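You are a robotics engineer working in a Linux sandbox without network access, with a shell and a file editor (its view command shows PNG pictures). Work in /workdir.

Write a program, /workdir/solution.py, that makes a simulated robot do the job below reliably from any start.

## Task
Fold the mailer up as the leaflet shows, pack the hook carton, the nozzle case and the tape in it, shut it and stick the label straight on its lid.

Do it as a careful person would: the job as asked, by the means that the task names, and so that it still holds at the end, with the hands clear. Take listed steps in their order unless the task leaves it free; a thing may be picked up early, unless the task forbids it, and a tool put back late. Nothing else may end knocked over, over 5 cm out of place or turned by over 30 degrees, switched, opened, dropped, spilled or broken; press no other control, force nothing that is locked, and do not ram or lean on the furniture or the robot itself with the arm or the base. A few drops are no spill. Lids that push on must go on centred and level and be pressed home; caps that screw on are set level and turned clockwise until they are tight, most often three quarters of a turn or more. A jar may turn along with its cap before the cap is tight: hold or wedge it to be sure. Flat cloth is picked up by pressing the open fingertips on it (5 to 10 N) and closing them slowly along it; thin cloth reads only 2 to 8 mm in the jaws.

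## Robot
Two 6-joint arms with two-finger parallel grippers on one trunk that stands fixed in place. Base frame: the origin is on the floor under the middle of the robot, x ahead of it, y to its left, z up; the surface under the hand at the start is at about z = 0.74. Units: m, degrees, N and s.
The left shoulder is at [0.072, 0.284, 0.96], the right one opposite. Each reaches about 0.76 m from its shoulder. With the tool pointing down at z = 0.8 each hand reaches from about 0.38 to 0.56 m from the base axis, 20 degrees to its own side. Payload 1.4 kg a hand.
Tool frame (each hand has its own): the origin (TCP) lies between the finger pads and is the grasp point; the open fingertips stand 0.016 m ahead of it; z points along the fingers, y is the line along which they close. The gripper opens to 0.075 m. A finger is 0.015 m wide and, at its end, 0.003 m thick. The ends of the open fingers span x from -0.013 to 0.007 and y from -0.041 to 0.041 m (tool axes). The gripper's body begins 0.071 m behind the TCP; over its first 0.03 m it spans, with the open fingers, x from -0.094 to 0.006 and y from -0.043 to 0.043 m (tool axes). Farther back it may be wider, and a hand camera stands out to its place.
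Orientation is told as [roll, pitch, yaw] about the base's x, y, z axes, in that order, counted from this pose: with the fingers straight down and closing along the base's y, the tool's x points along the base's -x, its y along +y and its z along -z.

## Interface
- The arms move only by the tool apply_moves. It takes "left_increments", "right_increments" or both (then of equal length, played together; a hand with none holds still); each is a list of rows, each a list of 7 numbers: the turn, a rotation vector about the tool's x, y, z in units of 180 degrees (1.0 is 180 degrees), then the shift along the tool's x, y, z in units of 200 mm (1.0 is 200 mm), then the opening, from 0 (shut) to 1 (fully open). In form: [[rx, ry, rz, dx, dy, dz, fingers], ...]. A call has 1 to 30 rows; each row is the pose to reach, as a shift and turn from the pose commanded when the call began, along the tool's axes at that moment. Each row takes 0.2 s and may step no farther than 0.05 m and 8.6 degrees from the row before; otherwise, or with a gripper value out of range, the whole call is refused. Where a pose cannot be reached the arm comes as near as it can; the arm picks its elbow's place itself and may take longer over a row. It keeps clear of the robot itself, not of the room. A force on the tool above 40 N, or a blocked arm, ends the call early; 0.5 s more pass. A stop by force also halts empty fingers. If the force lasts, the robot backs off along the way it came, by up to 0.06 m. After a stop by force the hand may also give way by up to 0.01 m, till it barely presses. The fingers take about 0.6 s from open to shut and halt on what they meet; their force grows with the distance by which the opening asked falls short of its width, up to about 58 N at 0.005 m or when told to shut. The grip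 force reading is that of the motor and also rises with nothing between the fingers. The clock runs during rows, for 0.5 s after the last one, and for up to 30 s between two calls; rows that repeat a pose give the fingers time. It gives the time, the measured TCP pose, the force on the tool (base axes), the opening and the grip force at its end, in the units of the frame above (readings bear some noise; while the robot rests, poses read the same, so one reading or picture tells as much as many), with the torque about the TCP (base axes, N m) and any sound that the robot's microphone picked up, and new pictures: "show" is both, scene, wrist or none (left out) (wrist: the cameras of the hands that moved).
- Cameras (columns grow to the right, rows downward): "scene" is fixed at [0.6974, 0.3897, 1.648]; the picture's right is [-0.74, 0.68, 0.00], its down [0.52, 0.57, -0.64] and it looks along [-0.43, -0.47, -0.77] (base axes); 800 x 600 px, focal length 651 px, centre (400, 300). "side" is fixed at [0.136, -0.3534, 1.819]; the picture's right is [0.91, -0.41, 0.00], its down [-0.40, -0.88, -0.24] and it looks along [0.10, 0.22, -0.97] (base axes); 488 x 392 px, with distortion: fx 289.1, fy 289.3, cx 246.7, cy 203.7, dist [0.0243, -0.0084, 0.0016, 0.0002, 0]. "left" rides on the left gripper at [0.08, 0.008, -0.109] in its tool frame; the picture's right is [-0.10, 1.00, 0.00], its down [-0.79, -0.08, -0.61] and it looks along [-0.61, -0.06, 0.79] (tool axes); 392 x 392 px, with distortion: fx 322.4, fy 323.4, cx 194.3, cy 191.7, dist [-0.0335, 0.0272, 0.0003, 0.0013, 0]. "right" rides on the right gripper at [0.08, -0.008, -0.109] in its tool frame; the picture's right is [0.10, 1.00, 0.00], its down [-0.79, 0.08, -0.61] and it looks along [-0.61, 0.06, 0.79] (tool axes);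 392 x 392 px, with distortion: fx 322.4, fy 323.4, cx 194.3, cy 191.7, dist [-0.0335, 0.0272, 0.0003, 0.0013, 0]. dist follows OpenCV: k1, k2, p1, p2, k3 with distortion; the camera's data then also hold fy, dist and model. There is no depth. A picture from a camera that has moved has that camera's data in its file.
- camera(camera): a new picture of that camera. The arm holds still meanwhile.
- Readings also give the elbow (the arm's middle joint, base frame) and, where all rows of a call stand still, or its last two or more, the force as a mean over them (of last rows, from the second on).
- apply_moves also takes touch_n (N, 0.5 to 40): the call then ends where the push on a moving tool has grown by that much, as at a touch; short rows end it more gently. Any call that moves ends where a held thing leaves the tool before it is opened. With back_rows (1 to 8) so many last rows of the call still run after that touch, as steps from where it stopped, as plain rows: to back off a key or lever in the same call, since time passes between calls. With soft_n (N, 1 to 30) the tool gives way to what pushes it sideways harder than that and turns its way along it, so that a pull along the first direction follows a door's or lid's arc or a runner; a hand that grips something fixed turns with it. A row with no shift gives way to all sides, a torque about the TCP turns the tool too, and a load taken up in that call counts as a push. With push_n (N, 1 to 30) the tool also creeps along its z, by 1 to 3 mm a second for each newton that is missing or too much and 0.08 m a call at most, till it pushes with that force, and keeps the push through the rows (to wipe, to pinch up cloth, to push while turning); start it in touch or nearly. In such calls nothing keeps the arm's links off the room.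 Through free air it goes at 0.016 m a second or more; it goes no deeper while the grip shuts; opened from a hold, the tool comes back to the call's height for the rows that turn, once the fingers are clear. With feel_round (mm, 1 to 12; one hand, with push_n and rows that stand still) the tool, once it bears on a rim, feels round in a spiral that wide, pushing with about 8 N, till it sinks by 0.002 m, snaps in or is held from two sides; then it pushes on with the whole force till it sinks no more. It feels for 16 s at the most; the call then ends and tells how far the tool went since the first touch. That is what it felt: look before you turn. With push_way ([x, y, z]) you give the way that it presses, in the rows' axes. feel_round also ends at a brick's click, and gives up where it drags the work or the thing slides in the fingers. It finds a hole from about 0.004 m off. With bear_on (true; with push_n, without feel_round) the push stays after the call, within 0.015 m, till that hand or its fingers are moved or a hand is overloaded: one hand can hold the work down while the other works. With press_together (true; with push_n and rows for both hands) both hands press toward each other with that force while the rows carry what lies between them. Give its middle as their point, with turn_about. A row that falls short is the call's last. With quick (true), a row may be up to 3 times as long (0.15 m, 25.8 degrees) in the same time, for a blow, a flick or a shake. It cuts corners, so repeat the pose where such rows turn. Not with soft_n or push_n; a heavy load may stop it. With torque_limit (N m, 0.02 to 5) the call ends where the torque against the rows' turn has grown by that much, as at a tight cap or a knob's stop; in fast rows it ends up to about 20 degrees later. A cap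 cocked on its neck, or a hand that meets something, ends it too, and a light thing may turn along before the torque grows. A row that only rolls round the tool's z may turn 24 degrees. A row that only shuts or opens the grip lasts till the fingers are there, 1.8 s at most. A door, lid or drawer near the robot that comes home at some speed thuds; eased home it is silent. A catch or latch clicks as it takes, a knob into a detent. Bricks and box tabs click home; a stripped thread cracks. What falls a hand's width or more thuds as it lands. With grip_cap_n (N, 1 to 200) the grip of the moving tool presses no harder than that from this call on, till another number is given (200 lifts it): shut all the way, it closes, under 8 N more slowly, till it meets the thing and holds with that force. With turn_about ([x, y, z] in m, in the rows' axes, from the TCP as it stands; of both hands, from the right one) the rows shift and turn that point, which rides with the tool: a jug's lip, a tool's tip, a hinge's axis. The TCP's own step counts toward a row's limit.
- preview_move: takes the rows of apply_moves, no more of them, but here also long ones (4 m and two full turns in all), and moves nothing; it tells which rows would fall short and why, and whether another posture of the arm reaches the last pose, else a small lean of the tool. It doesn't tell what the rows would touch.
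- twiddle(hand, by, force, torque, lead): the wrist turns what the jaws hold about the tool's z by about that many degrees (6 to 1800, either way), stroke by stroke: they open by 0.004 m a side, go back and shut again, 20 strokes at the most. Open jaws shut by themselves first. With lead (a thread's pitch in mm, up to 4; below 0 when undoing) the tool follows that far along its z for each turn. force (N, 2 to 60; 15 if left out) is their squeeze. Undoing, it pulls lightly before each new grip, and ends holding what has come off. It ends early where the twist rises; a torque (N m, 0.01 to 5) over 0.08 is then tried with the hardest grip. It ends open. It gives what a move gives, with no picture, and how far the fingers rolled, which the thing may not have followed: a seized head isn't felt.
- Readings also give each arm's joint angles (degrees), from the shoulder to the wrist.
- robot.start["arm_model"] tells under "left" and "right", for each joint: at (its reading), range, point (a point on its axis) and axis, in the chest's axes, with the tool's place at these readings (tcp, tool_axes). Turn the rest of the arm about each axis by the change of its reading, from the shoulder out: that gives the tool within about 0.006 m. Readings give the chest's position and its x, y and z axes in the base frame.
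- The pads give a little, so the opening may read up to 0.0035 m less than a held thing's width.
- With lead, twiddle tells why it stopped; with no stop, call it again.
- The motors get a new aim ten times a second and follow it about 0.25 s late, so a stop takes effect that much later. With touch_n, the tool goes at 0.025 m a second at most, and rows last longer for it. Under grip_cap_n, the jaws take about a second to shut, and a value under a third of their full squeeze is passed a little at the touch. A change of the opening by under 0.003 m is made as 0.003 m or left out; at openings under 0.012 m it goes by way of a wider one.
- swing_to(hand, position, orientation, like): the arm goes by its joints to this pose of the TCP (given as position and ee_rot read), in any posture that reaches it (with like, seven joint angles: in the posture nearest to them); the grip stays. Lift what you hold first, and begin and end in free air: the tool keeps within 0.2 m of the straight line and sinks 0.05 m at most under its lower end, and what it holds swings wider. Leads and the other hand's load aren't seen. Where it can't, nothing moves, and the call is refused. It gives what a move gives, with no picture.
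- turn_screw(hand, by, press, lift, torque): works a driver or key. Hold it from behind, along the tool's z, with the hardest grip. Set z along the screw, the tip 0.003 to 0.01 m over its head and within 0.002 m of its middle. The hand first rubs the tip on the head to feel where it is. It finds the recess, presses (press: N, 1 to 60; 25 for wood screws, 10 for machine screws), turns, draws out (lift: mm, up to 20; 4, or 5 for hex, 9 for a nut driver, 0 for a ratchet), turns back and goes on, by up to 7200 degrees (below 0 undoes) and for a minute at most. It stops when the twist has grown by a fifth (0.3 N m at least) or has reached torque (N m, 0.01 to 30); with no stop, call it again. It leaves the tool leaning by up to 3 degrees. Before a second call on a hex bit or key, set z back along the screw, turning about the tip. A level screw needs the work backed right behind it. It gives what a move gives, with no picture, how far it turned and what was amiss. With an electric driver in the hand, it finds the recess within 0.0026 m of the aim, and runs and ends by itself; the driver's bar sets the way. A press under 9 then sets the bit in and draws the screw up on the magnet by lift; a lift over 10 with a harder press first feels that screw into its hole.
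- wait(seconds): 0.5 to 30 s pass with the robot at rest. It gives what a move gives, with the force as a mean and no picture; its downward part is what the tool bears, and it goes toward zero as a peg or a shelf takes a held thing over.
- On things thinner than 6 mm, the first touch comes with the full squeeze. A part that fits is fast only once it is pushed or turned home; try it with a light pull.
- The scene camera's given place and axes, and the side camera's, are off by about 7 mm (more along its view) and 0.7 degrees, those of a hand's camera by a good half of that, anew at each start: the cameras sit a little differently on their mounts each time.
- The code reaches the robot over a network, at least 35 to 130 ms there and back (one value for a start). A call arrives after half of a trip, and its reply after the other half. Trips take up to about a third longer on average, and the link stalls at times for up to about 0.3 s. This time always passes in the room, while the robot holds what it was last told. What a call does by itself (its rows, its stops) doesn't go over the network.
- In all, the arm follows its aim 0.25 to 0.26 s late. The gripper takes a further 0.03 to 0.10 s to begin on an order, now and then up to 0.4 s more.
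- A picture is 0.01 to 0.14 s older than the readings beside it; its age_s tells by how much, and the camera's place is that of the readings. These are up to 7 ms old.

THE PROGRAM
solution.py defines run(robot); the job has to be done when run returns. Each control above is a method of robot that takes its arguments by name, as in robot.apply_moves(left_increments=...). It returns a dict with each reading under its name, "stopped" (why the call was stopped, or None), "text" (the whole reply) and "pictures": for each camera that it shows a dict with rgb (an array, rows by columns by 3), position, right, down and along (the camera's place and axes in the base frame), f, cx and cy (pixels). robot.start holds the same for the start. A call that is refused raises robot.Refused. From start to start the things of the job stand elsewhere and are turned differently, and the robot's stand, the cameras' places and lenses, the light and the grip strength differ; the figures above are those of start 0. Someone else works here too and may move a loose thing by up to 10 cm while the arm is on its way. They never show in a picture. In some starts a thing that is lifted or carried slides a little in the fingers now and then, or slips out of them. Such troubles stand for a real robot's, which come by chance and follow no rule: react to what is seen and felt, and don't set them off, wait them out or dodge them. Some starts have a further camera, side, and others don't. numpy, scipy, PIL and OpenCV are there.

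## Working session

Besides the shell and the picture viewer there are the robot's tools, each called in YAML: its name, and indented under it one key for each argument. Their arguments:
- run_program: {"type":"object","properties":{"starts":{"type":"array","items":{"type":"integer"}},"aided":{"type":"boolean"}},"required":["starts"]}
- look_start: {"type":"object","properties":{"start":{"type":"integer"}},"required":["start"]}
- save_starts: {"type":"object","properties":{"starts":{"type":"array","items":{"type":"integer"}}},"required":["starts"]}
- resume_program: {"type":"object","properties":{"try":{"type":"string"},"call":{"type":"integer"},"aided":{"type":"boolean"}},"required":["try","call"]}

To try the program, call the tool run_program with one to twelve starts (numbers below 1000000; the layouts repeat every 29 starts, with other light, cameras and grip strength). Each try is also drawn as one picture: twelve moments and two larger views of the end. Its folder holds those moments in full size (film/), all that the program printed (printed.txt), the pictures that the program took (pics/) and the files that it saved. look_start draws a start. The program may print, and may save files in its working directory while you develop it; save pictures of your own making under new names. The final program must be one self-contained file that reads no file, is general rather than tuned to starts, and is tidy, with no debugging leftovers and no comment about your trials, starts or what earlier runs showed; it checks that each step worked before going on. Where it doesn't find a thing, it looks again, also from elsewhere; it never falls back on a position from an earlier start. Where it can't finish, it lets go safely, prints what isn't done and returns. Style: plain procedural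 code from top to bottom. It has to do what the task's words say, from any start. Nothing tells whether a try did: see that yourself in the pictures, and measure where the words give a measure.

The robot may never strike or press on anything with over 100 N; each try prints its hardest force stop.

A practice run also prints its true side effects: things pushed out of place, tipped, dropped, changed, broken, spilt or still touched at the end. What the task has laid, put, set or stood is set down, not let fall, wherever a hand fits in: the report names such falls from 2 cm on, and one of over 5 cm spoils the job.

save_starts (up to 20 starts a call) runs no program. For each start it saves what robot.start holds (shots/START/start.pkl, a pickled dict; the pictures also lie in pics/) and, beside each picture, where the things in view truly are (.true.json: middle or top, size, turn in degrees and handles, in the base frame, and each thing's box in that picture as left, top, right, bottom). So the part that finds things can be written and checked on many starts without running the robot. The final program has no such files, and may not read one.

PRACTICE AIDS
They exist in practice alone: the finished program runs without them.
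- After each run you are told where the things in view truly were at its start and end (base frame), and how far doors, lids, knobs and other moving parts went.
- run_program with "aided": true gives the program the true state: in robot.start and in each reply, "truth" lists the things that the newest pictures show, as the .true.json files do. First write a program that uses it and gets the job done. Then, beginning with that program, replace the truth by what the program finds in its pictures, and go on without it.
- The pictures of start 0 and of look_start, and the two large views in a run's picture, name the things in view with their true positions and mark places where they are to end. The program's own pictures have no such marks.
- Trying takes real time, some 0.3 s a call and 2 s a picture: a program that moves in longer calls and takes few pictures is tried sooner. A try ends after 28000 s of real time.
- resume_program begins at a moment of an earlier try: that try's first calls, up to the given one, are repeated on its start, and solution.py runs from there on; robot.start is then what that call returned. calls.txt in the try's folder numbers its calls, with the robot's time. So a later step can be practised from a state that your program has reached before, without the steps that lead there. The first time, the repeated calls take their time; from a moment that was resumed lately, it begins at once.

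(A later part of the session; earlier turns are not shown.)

```bash
cd /workdir && ls && wc -l src/*.py dev/*.py && cat mk.sh && cat src/a_base.py
```

```text
__pycache__
dev
mk.sh
pics
runs
shots
solution.py
src
start0
v
  201 src/a_base.py
  260 src/b_cam.py
   72 src/c_frame.py
   47 src/d_model.py
   72 src/e_walls.py
  189 src/f_sides.py
   41 dev/cal0.py
   45 dev/cal1.py
  112 dev/devlib.py
   20 dev/e1.py
   11 dev/e2.py
   27 dev/e_back.py
   20 dev/e_back2.py
   32 dev/e_front.py
   73 dev/fit0.py
   93 dev/geo.py
   21 dev/kin.py
    5 dev/lay.py
   89 dev/lib0.py
   10 dev/load.py
   16 dev/maps.py
   26 dev/p1.py
   21 dev/p2.py
   17 dev/p3.py
   10 dev/r1.py
   19 dev/reach.py
   22 dev/refine.py
   21 dev/show.py
   13 dev/t1.py
   20 dev/t2.py
   30 dev/tips.py
   27 dev/vis0.py
 1682 total
#!/bin/bash
cd /workdir; cat src/*.py dev/devlib.py ${1:-dev/e1.py} > solution.py; python3 -m py_compile solution.py
"""Fold a roll-end mailer, pack three things in it, shut it and label it.

Lengths are in metres unless a name or comment says mm; angles are in degrees.
The mailer's frame has its origin on the table under the middle of the base panel,
u toward the lid, v to the left and z up.
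"""
from collections import namedtuple
from types import SimpleNamespace

import cv2
import numpy as np
from scipy.ndimage import map_coordinates
from scipy.optimize import least_squares
from scipy.spatial.transform import Rotation

HANDS = ("left", "right")
SIGN = {"left": 1, "right": -1}
OTHER = {"left": "right", "right": "left"}
TABLE = 0.74
JAW = 0.075
STIFFNESS = 2.7  # of an arm against an upward push, N per mm
X, Y, Z = np.eye(3)
DOWN = np.diag([-1.0, 1.0, -1.0])
TIP = np.array([0.0, 0.0, 0.016])
LIMITS = np.array([[-148, 173], [-88, 118], [25, 175], [-88, 88], [2, 178], [-118, 118]], float)
UPPER_ARM, FOREARM, WRIST_LINK = 0.264, (0.245, 0.06), 0.074
WRIST = np.array([-0.044, 0.0, -0.1663])

S = SimpleNamespace()


class Failed(Exception):
    """A step that did not work and cannot be made good."""


# ---------------------------------------------------------------- geometry

def turn(axis, degrees):
    """Rotation matrix about a unit axis."""
    return cv2.Rodrigues(np.asarray(axis, float) * np.radians(degrees))[0]


def turn_of(R):
    """Rotation vector of a matrix, in degrees."""
    return Rotation.from_matrix(R).as_rotvec(degrees=True)


def unit(v):
    return np.asarray(v, float) / np.linalg.norm(v)


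def from_angles(angles):
    return Rotation.from_euler("xyz", angles, degrees=True).as_matrix() @ DOWN


# ---------------------------------------------------------------- arms

def joints(hand, p, R):
    """Joint angles for a tool pose, or None beyond the arm's length."""
    s = SIGN[hand]
    wrist = p + R @ WRIST - [0.06, 0.3 * s, 0.96]
    heading = np.arctan2(wrist[1], wrist[0])
    out = np.array([np.cos(heading), np.sin(heading), 0.0])
    across = np.array([-out[1], out[0], 0.0])
    pitch = np.arctan2(R[:, 2] @ out, R[2, 2]) % (2 * np.pi)
    link = np.sin(pitch) * out + np.cos(pitch) * Z
    hinge = np.cos(pitch) * -out + np.sin(pitch) * Z
    end = wrist - WRIST_LINK * link
    r, h, fore = end @ out - 0.02, end[2], np.hypot(*FOREARM)
    cosine = (r * r + h * h - UPPER_ARM ** 2 - fore ** 2) / (2 * UPPER_ARM * fore)
    if abs(cosine) > 1:
        return None
    bend = np.arccos(cosine)
    shoulder = np.arctan2(r, h) - np.arctan2(fore * np.sin(bend), UPPER_ARM + fore * np.cos(bend))
    elbow = bend + np.arctan2(FOREARM[1], FOREARM[0])
    lean = np.pi / 2 + s * np.arcsin(np.clip(R[:, 2] @ across, -1, 1))
    roll = s * np.arctan2(-R[:, 1] @ hinge, -R[:, 0] @ hinge)
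    return np.degrees([-s * heading, shoulder, elbow, pitch - shoulder - elbow, lean, roll])


def tool_pose(hand, q):
    s = SIGN[hand]
    R = turn(Z, -s * q[0])
    p = np.array([0.06, 0.3 * s, 0.96]) + 0.02 * R[:, 0]
    R = R @ turn(Y, q[1])
    p = p + UPPER_ARM * R[:, 2]
    R = R @ turn(Y, q[2])
    p = p + R @ [-FOREARM[1], 0, FOREARM[0]]
    R = R @ turn(Y, q[3])
    p = p + WRIST_LINK * R[:, 2]
    R = R @ turn(X, -s * (q[4] - 90)) @ turn(Z, -s * q[5])
    return p - R @ WRIST, R


def room(hand, p, R):
    """Degrees left to the nearest joint limit at this pose."""
    q = joints(hand, p, R)
    return -90.0 if q is None else min((q - LIMITS[:, 0]).min(), (LIMITS[:, 1] - q).min())


def true_pose(hand, p, R, errors=None):
    """Where the tool really is when the motors read this pose.

    The errors are six joint offsets, a shift of the arm's foot (mm) and the sag of two joints.
    """
    e = S.errors[hand] if errors is None else errors
    q = joints(hand, p, R)
    if q is None:
        return p, R
    q = q + e[:6]
    q[2] += e[9] * np.sin(np.radians(q[1] + q[2]))
    q[3] += e[10] * np.sin(np.radians(q[1] + q[2] + q[3]))
    p, R = tool_pose(hand, q)
    return p + e[6:9] / 1000, R


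def read_pose(hand, p, R):
    """The pose to command so that the tool really gets to this one."""
    aim_p, aim_R = p, R
    for _ in range(3):
        got_p, got_R = true_pose(hand, aim_p, aim_R)
        aim_p, aim_R = aim_p + p - got_p, R @ got_R.T @ aim_R
    return aim_p, Rotation.from_matrix(aim_R).as_matrix()


def reading(hand):
    return np.array(S.last[hand + "_position"]), from_angles(S.last[hand + "_ee_rot"])


def where(hand):
    """The true pose of the TCP now."""
    return true_pose(hand, *reading(hand))


def aim(hand):
    """The true pose that the hand was last sent to."""
    return true_pose(hand, *S.command[hand])


def rows_between(ways, step, swing):
    """Cut each hand's list of (place, axes, opening) into equally many short rows."""
    rows = {hand: [] for hand in ways}
    now = {hand: aim(hand) for hand in ways}
    for index in range(max(len(way) for way in ways.values())):
        goal = {hand: way[min(index, len(way) - 1)] for hand, way in ways.items()}
        shift = {hand: goal[hand][0] - now[hand][0] for hand in ways}
        spin = {hand: turn_of(goal[hand][1] @ now[hand][1].T) for hand in ways}
        count = max(max(np.linalg.norm(shift[h]) / step, np.linalg.norm(spin[h]) / swing) for h in ways)
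        count = max(1, int(np.ceil(count - 0.01)))
        for hand in ways:
            for part in np.arange(1, count + 1) / count:
                pose = now[hand][0] + part * shift[hand], turn(spin[hand], part) @ now[hand][1]
                rows[hand].append((*read_pose(hand, *pose), goal[hand][2]))
            now[hand] = goal[hand][:2]
    return rows


def move(ways, step=0.035, swing=7.5, rest=0, **options):
    """Take one or both hands through their waypoints; False if they stopped or fell short."""
    rows = rows_between(ways, step, swing)
    for hand in rows:
        rows[hand] += rows[hand][-1:] * rest
    for first in range(0, len(next(iter(rows.values()))), 30):
        increments = {}
        for hand in rows:
            p0, R0 = S.command[hand]
            increments[hand + "_increments"] = [
                [*(turn_of(R0.T @ R) / 180), *(R0.T @ (p - p0) / 0.2), float(np.clip(opening / JAW, 0, 1))]
                for p, R, opening in rows[hand][first:first + 30]]
        S.last = S.robot.apply_moves(**increments, **options)
        fell_short = False
        for hand in rows:
            p, R, S.opening[hand] = rows[hand][first:first + 30][-1]
            short = hand + " hand out of reach" in S.last["text"]
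            S.command[hand] = reading(hand) if S.last["stopped"] or short else (p, R)
            fell_short |= short
        if S.last["stopped"] or fell_short:
            return False
    return True


def go(hand, p, R, opening=None, **options):
    return move({hand: [(p, R, S.opening[hand] if opening is None else opening)]}, **options)


def park_pose(hand):
    return np.array([0.29, 0.38 * SIGN[hand], 0.97]), DOWN, S.opening[hand]


def begin(robot):
    S.robot, S.last = robot, robot.start
    S.command = {hand: reading(hand) for hand in HANDS}
    S.opening = {hand: S.last[hand + "_opening"] for hand in HANDS}
    S.errors = {hand: np.zeros(17) for hand in HANDS}
    S.fixed = {name: camera_of(picture) for name, picture in robot.start["pictures"].items() if name not in HANDS}
    S.mount = {}
    for hand in HANDS:
        camera, (p, R) = camera_of(robot.start["pictures"][hand]), reading(hand)
        S.mount[hand] = camera._replace(p=R.T @ (camera.p - p), R=R.T @ camera.R)
```

```bash
cd /workdir && cat src/c_frame.py src/d_model.py src/e_walls.py src/f_sides.py
```

```text
# ---------------------------------------------------------------- poses in the mailer's frame

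def stance(yaw=0.0, ahead=0.0, out=0.0):
    """Axes of the left tool in the mailer's frame.

    From pointing down with the camera toward the robot, it is turned about the vertical (90 puts the camera
    inward), leans outward and then points so far ahead.
    """
    return turn(Y, -ahead) @ turn(X, -out) @ turn(Z, yaw) @ DOWN


def at(hand, point, axes, opening=0.0, finger=0):
    """Waypoint that puts the fingertips (or with finger 1 or -1, that one's pad) at a point.

    Point and opening are in mm. All is told as for the left hand and mirrored for the right.
    """
    origin, frame = frame_of(S.pose)
    mirror = np.diag([1, SIGN[hand], 1])
    p = (np.array(point) - finger * opening / 2 * axes[:, 1]) / 1000 - axes @ TIP
    return origin + frame @ mirror @ p, frame @ mirror @ axes @ mirror, opening / 1000


def trace(hand, way, **options):
    """Take the fingertips along waypoints, each given as for at()."""
    return move({hand: [at(hand, *stop) for stop in way]}, **options)


def polar(angle, along, above=0.0):
    """Level distance from a crease and height of a point on a panel that is folded up by this angle."""
    c, s = np.cos(np.radians(angle)), np.sin(np.radians(angle))
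    return along * c - above * s, 1.5 + along * s + above * c




def lag(hand):
    """How far the fingertips are held back from where they were sent (mm, told as for the left hand)."""
    (p, R), (aim_p, aim_R) = where(hand), aim(hand)
    return frame_of(S.pose)[1].T @ (p + R @ TIP - aim_p - aim_R @ TIP) * 1000 * [1, SIGN[hand], 1]


def hold(hand, u, v, axes, opening=0.0):
    """Pin the card to the table with the fingertips."""
    trace(hand, [((u, v, 60), axes, opening), ((u, v, 14), axes, opening)])
    trace(hand, [((u, v, -2), axes, opening)], step=0.006)


def lift_edge(hand, u, v, length, top=48, opening=55):
    """Pry a flat side panel off the table: one pad pushes on its cut edge and takes it up briskly by friction.

    While the edge is on the pad it holds the fingers back, which tells that it came along.
    """
    def pad(out, z):
        return (u, v + out, z), stance(0, 3, 8), opening, 1

    trace(hand, [pad(10, 50)])
    for push in (14, 17, 11, 20):
        trace(hand, [pad(10, 12)])
        trace(hand, [pad(10, -5)], step=0.005)
        floor = lag(hand)[2] - 5
        trace(hand, [pad(9, floor - 0.5), pad(-push, floor - 0.5)], step=0.005)
        arc = [polar(angle, length) for angle in np.linspace(0, top, 4)[1:]]
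        trace(hand, [pad(out - length - push, floor + z - 2.5) for out, z in arc], step=0.02)
        held = lag(hand)[1] > 6.5
        trace(hand, [pad(12, 45)])
        if held:
            return
    raise Failed("a panel does not come off the table")


def pause(seconds):
    S.last = S.robot.wait(seconds=seconds)
# ---------------------------------------------------------------- the mailer as hinged panels

def both_sides(half):
    return half + [(u, -v) for u, v in half[::-1]]


# Each panel: the one it hangs on, the way from its crease to its end, how far out that crease lies, and its
# outline in the flat blank (mm). Side panels are given for the left and mirrored.
MIDDLE_PANELS = {
    "front": ("base", (-1, 0), 54, both_sides([(-54, 90), (-118.5, 90), (-118.5, 10), (-113, 8.5), (-109.5, 4)])),
    "back": ("base", (1, 0), 54, both_sides([(54, 90), (118.5, 90)])),
    "lid": ("back", (1, 0), 118.5, both_sides([(118.5, 82.5), (223, 82.5)])),
    "flap": ("lid", (1, 0), 223, both_sides([(223, 77.5), (263, 77.5), (272.6, 74.4), (279.5, 67.4), (282.8, 58)]))}
SIDE_PANELS = {
    "front ear": ("front", 90, [(-116.5, 90), (-114.8, 115.3), (-100.6, 139.5), (-60, 139.5), (-56, 90)]),
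    "back ear": ("back", 90, [(56, 90), (60, 139.5), (100.6, 139.5), (114.8, 115.3), (116.5, 90)]),
    "wing": ("lid", 82.5, [(120, 82.5), (127.4, 102.8), (135.4, 113.6), (148.6, 126.4), (165.3, 138), (196.8, 138),
                           (217, 82.5)]),
    "outer": ("base", 93.3, [(-55.1, 93.3), (-55.1, 158.4), (55.1, 158.4), (55.1, 93.3)]),
    "top": ("outer", 158.4, [(-51.2, 158.4), (-51.2, 165.1), (51.2, 165.1), (51.2, 158.4)]),
    "inner": ("top", 165.1, [(-51, 165.1), (-47.8, 227.3), (47.8, 227.3), (51, 165.1)])}
PANELS = {"base": (None, None, 0, both_sides([(-54, 93.3), (54, 93.3)])), **MIDDLE_PANELS}
for _hand in HANDS:
    for _name, (_parent, _crease, _outline) in SIDE_PANELS.items():
        PANELS[_hand + " " + _name] = (_parent if _parent in PANELS else _hand + " " + _parent, (0, SIGN[_hand]),
                                       _crease, [(u, v * SIGN[_hand]) for u, v in _outline[::SIGN[_hand]]])


def placings(folds):
    """For each panel the turn and shift (mm) that take it from the flat blank to its place in the mailer's frame."""
    placed = {"base": (np.eye(3), np.zeros(3))}
    for name, (parent, way, crease, _) in list(PANELS.items())[1:]:
        R, p = placed[parent]
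        hinge = np.array([way[0] * crease, way[1] * crease, 1.5])
        fold = turn([way[1], -way[0], 0], folds.get(name, 0))
        placed[name] = R @ fold, p + R @ (hinge - fold @ hinge)
    return placed


def grip(panel, folds, uv, slant, opening=0.0):
    """Stop that pinches a left panel at a point of the flat blank.

    Seen on the flat blank, the hand comes from the left, or by the slant from the lid's side.
    """
    R, p = placings(folds)[panel]
    back = R @ [np.sin(np.radians(slant)), np.cos(np.radians(slant)), 0]
    return R @ np.r_[uv, 1.5] + p, np.column_stack([np.cross(R[:, 2], back), -R[:, 2], -back]), opening
# ---------------------------------------------------------------- front and back wall

def ear_grip(wall, angle, bend, slant, opening=0.0, back=0.0):
    """Stop that pinches the ear of the front or back wall, the hand slanting toward the wall's upper edge."""
    s = 1 if wall == "back" else -1
    uv = np.array([92 * s, 113]) + back * turn(Z, -s * slant)[:2, 1]
    return grip("left %s ear" % wall, {wall: angle, "left %s ear" % wall: bend}, uv, s * slant, opening)


def carry(hand, way, **options):
    """Go through (mailer's pose, stop) pairs, taking the mailer along."""
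    waypoints = []
    for pose, stop in way:
        S.pose = np.array(pose, float)
        waypoints.append(at(hand, *stop))
    move({hand: waypoints}, **options)


def park(hand):
    go(hand, *park_pose(hand), step=0.045)


def take_ear(wall, slant):
    """Pry the right ear of a flat wall off the table and pinch it."""
    u = 78 if wall == "back" else -78
    pin = stance(-90, 5 if wall == "back" else 15, 20)
    hold("left", u, 55, pin)
    locate()
    lift_edge("right", u, 139.5, 49.5)
    point, axes, _ = ear_grip(wall, 0, 45, slant)
    trace("right", [(point + [0, 55, 35], axes, 34), (point + [0, 52, 0], axes, 34)])
    trace("right", [(point, axes, 34)], step=0.015)
    trace("right", [(point, axes, 0)], rest=3)
    trace("left", [((u, 55, 70), pin)])
    park("left")


def raise_back_wall(y):
    trace("right", [ear_grip("back", angle, 50, 0) for angle in (0, 15, 30, 42, 54)], step=0.015)
    carry("right", [((0.35, y, -15), ear_grip("back", 54, 50, 0))], step=0.015)
    pause(2)
    trace("right", [ear_grip("back", 40, 45, 0), ear_grip("back", 26, 34, 0)], step=0.015)
    trace("right", [ear_grip("back", 26, 34, 0, 20)], rest=2)
    locate()
    trace("right", [ear_grip("back", 24, 40, 40, 20)])
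    trace("right", [ear_grip("back", 24, 40, 40)], rest=3)
    way = [((x, y, yaw), ear_grip("back", angle, bend, 40)) for angle, bend, x, yaw in [
        (40, 48, 0.35, -12), (60, 40, 0.36, -8), (80, 20, 0.38, -4), (100, 0, 0.39, 0), (120, -8, 0.39, 0),
        (135, -12, 0.39, 0), (143, -13, 0.39, 0)]]
    carry("right", way, step=0.015)
    pause(3)
    carry("right", way[:2:-1] + [((0.43, y, 18), ear_grip("back", 86, 10, 40))], step=0.015)
    trace("right", [ear_grip("back", 86, 10, 40, 25)], rest=3)
    trace("right", [ear_grip("back", 86, 10, 40, 25, 55)])
    trace("right", [((20, 190, 110), stance(0, 3, 8), 55)])
    locate()


FRONT_GRIP = np.array([-54.0, 55, 48]), stance(-90, 0, 22)


def raise_front_wall(y):
    way = [((x, y, yaw), ear_grip("front", angle, bend, 45)) for angle, bend, x, yaw in [
        (30, 45, 0.43, 18), (60, 30, 0.41, 15), (80, 15, 0.39, 14), (100, 3, 0.37, 14), (120, -6, 0.35, 18)]]
    carry("right", way, step=0.015)
    pause(5)
    carry("right", [way[-2], ((0.39, y, 0), ear_grip("front", 92, 15, 45))], step=0.015)
    locate()
    point, axes = FRONT_GRIP
    trace("left", [(point - 60 * axes[:, 2], axes, 45)])
    trace("left", [(point, axes, 45)], step=0.02)
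    trace("left", [(point, axes, 0)], rest=3)
# ---------------------------------------------------------------- ears and side walls

def bear_down(hand, force):
    """Lower the hand till it presses on the mailer with about that force."""
    for _ in range(5):
        missing = force / STIFFNESS - lag(hand)[2]
        if missing < 1:
            break
        p, R = aim(hand)
        go(hand, p - Z * missing / 1000, R, step=0.005)


def let_go(hand, opening, back):
    """Take the load off, open the jaws so wide and draw them back so far (mm)."""
    p, R = where(hand)
    go(hand, p, R)
    go(hand, p, R, opening / 1000, rest=2, grip_cap_n=200)
    go(hand, p - R[:, 2] * back / 1000, R)


def turned(hand, point, axis, angle):
    """Waypoint that turns the hand about a line of the mailer's frame."""
    origin, frame = frame_of(S.pose)
    centre, spin, (p, R) = origin + frame @ point / 1000, turn(frame @ axis, angle), aim(hand)
    return centre + spin @ (p - centre), spin @ R, S.opening[hand]


def tilt_front_wall(hand, angle):
    move({hand: [turned(hand, [-54, 0, 1.5], Y, angle - S.folds["front"])]}, swing=3)
    S.folds["front"] = angle


def shift_mailer(hand, pose):
    """Slide the mailer, which this hand holds, to a new pose."""
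    p, R = where(hand)
    go(hand, p, R)
    spin = turn(Z, pose[2] - S.pose[2])
    go(hand, frame_of(pose)[0] + spin @ (p - frame_of(S.pose)[0]), spin @ R, step=0.015, swing=4)
    S.pose = np.array(pose, float)
    go(hand, *where(hand))


def take_front_wall(hand):
    angle = S.folds["front"]
    ahead, z = polar(angle, 46.5)
    point, axes = np.array([-54 - ahead, 60, z]), stance(-90, 90 - angle, 26)
    trace(hand, [(point - 60 * axes[:, 2] + [0, 0, 50], axes, 45), (point - 50 * axes[:, 2], axes, 45)])
    trace(hand, [(point, axes, 45)], step=0.02)
    trace(hand, [(point, axes, 0)], rest=3)


def insist(hand, stop, most=30):
    """Make up for what the arm gives under a springy load at this stop."""
    for _ in range(2):
        extra = -lag(hand)
        trace(hand, [(stop[0] + extra * min(1, most / np.linalg.norm(extra)), *stop[1:])], step=0.01)


EAR_STANCES = {"back": {0: (0, 0, 52), 45: (5, 5, 56), 80: (20, 32, 48), 105: (22, 48, 30), 138: (15, 48, 28)},
               "front": {0: (-45, 20, 20), 45: (0, 25, 35), 90: (-15, 28, 35), 138: (-60, 10, 45)}}


def fold_ear(hand, wall, peak=146):
    """Push an ear round from behind with the shut fingertips, so far that it springs back to square.

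    They slide toward the ear's end meanwhile, so that their friction keeps the wall drawn upright.
    """
    def stop(bend, along, off=5):
        R, p = placings({wall: upright, "left %s ear" % wall: bend})["left %s ear" % wall]
        stances = EAR_STANCES[wall]
        angles = [np.interp(bend, list(stances), column) for column in zip(*stances.values())]
        return R @ [85 if wall == "back" else -83, 90 + along, -off] + p, stance(*angles), 0

    upright = S.folds[wall] if wall == "front" else (S.folds[wall] + 85) / 2
    first = min(S.folds["%s %s ear" % (hand, wall)], 60)
    point, axes, _ = stop(first, 30, off=22)
    trace(hand, [(point + [0, 40, 70], axes), (point + [0, 35, 5], axes), (point, axes)])
    way = [stop(bend, np.interp(bend, [0, 70, peak], [32, 28, 40])) for bend in np.linspace(first, peak, 10)]
    trace(hand, way, step=0.015)
    insist(hand, way[-1])
    pause(3)
    trace(hand, [stop(125, 43), stop(105, 48), stop(90, 52), stop(70, 45, off=14)], step=0.015)
    point, axes, _ = stop(70, 45, off=14)
    trace(hand, [(point + [0, 45, 60], axes)])


def on_inner_wall(outer, roll, along, u=0.0):
    """Point on the outer face of the left inner wall, so far from its crease."""
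    R, p = placings({"left outer": outer, "left top": roll / 2, "left inner": roll / 2})["left inner"]
    return R @ [u, 165.1 + along, 0] + p


def leaning(out, ahead):
    """Axes of a tool that points ahead and keeps its pads level along u."""
    return turn(X, -out) @ stance(0, ahead)


def raise_side(hand):
    """Take the flat side panel up by its cut edge and crease its outer wall, which springs half way back."""
    def edge(out, z):
        return (0, 227.3 + out, z), stance(0, 3, 8), 55, 1

    def face(outer, roll, along, out, ahead, opening):
        return on_inner_wall(outer, roll, along) + [0, 0, floor - 1], leaning(out, ahead), opening, 1

    trace(hand, [((20, 220, 130), stance(0, 3, 25), 55), edge(10, 50), edge(10, 12)])
    trace(hand, [edge(10, -5)], step=0.005)
    floor = lag(hand)[2] - 5
    trace(hand, [edge(9, floor - 0.5), edge(-14, floor - 0.5)], step=0.005)
    trace(hand, [face(3, 10, 48, 8, 3, 55), face(8, 20, 48, 12, 3, 55), face(15, 25, 48, 20, 3, 55)], step=0.02)
    rep("edge", hand)
    trace(hand, [face(30, 30, 48, 35, 10, 55), face(45, 30, 48, 40, 15, 50), face(60, 30, 48, 40, 20, 45),
                 face(75, 30, 48, 40, 25, 45), face(90, 35, 48, 40, 25, 45)], step=0.02)
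    trace(hand, [face(60, 20, 48, 40, 20, 45), face(30, 10, 55, 45, 15, 55), face(25, 0, 90, 45, 15, 55)], step=0.02)


def pinch_ears(hand):
    """Stand the back wall up by its ear, then take both ears of this side where their ends meet.

    A light pinch that slides down them draws the back wall the rest of the way.
    """
    def on_ear(angle, v, opening, back=0):
        R, p = placings({"back": angle})["back"]
        axes = turn(Y, 90 - angle) @ leaning(0, 44)
        return R @ [81, v, 23] + p - back * axes[:, 2], axes, opening

    axes, angle = leaning(0, 40), S.folds["back"]
    trace(hand, [((0, 190, 170), leaning(20, 25), 28), ((-5, 94, 130), leaning(0, 30), 28)])
    if angle < 80:
        trace(hand, [on_ear(angle, 94, 28, 60)])
        trace(hand, [on_ear(angle, 94, 28)], step=0.02)
        trace(hand, [on_ear(angle, 91, 0)], rest=3)
        trace(hand, [on_ear(a, 90, 0) for a in np.linspace(angle, 92, 5)[1:]])
        peek("standing", hand, hand)
        trace(hand, [on_ear(88, 92, 28)], rest=2)
        locate("stood")
    else:
        trace(hand, [((14, 94, 80), axes, 28)])
    trace(hand, [((14, 93, 32), axes, 28)], step=0.015)
    trace(hand, [((14, 90, 32), axes, 0)], rest=6, grip_cap_n=8)
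    peek("light", hand, hand)
    level = where(hand)[0][2] - (87.5 - S.folds["back"]) / 900
    for _ in range(6):
        missing = where(hand)[0][2] - level
        if missing < 0.001:
            break
        go(hand, aim(hand)[0] - Z * (missing + 0.001), aim(hand)[1], step=0.004)
        rep("   step", hand)
    locate("slid")
    go(hand, *aim(hand), rest=3, grip_cap_n=200)
    bear_down(hand, 19)
    peek("firm", hand, hand)


def roll_side(hand):
    """Roll the side wall over the ears and squeeze it. A light pinch that slides down then draws the tabs home."""
    def face(outer, roll, out, ahead, opening):
        axes = leaning(out, ahead)
        return on_inner_wall(outer, roll, 45, -10) + 3 * axes[:, 1], axes, opening, -1

    axes = leaning(0, 28)
    trace(hand, [((-10, 235, 110), leaning(40, 15), 0), ((-10, 230, 60), leaning(50, 15), 0)])
    trace(hand, [face(25, 5, 50, 15, 0), face(45, 15, 50, 15, 0), face(70, 20, 45, 20, 0), face(90, 35, 35, 28, 0),
                 face(90, 60, 20, 28, 0), face(90, 85, -5, 28, 10)], step=0.02)
    peek("over", hand, hand)
    trace(hand, [((-10, 42, 72), leaning(-5, 28), 70, -1)], rest=1)
    peek("open", hand, hand)
    trace(hand, [((-10, v, z), axes, opening, -1) for v, z, opening in ((43, 58, 68), (49, 43, 56))], step=0.008)
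    peek("half", hand, hand)
    trace(hand, [((-8, v, z), axes, opening, -1) for v, z, opening in ((59, 31, 42), (73, 22, 26))], step=0.008)
    peek("rolled", hand, hand)
    trace(hand, [((-8, 90, 24), axes, 0)], rest=3)
    peek("squeezed", hand, hand)
    trace(hand, [((-8, 90, 22), axes, 0)], rest=3, grip_cap_n=10)
    peek("light", hand, hand)
    trace(hand, [((-8, 90, 2), axes, 0)], step=0.004)
    clicked = "click" in S.last["text"]
    peek("slid", hand, hand)
    return clicked


def prepare_side(hand):
    trace(hand, [((60, 200, 130), stance(0, 0, 30), 0)])
    fold_ear(hand, "back")
    locate("back ear")
    fold_ear(hand, "front")
    locate("front ear")
    raise_side(hand)
    locate("raised")
```

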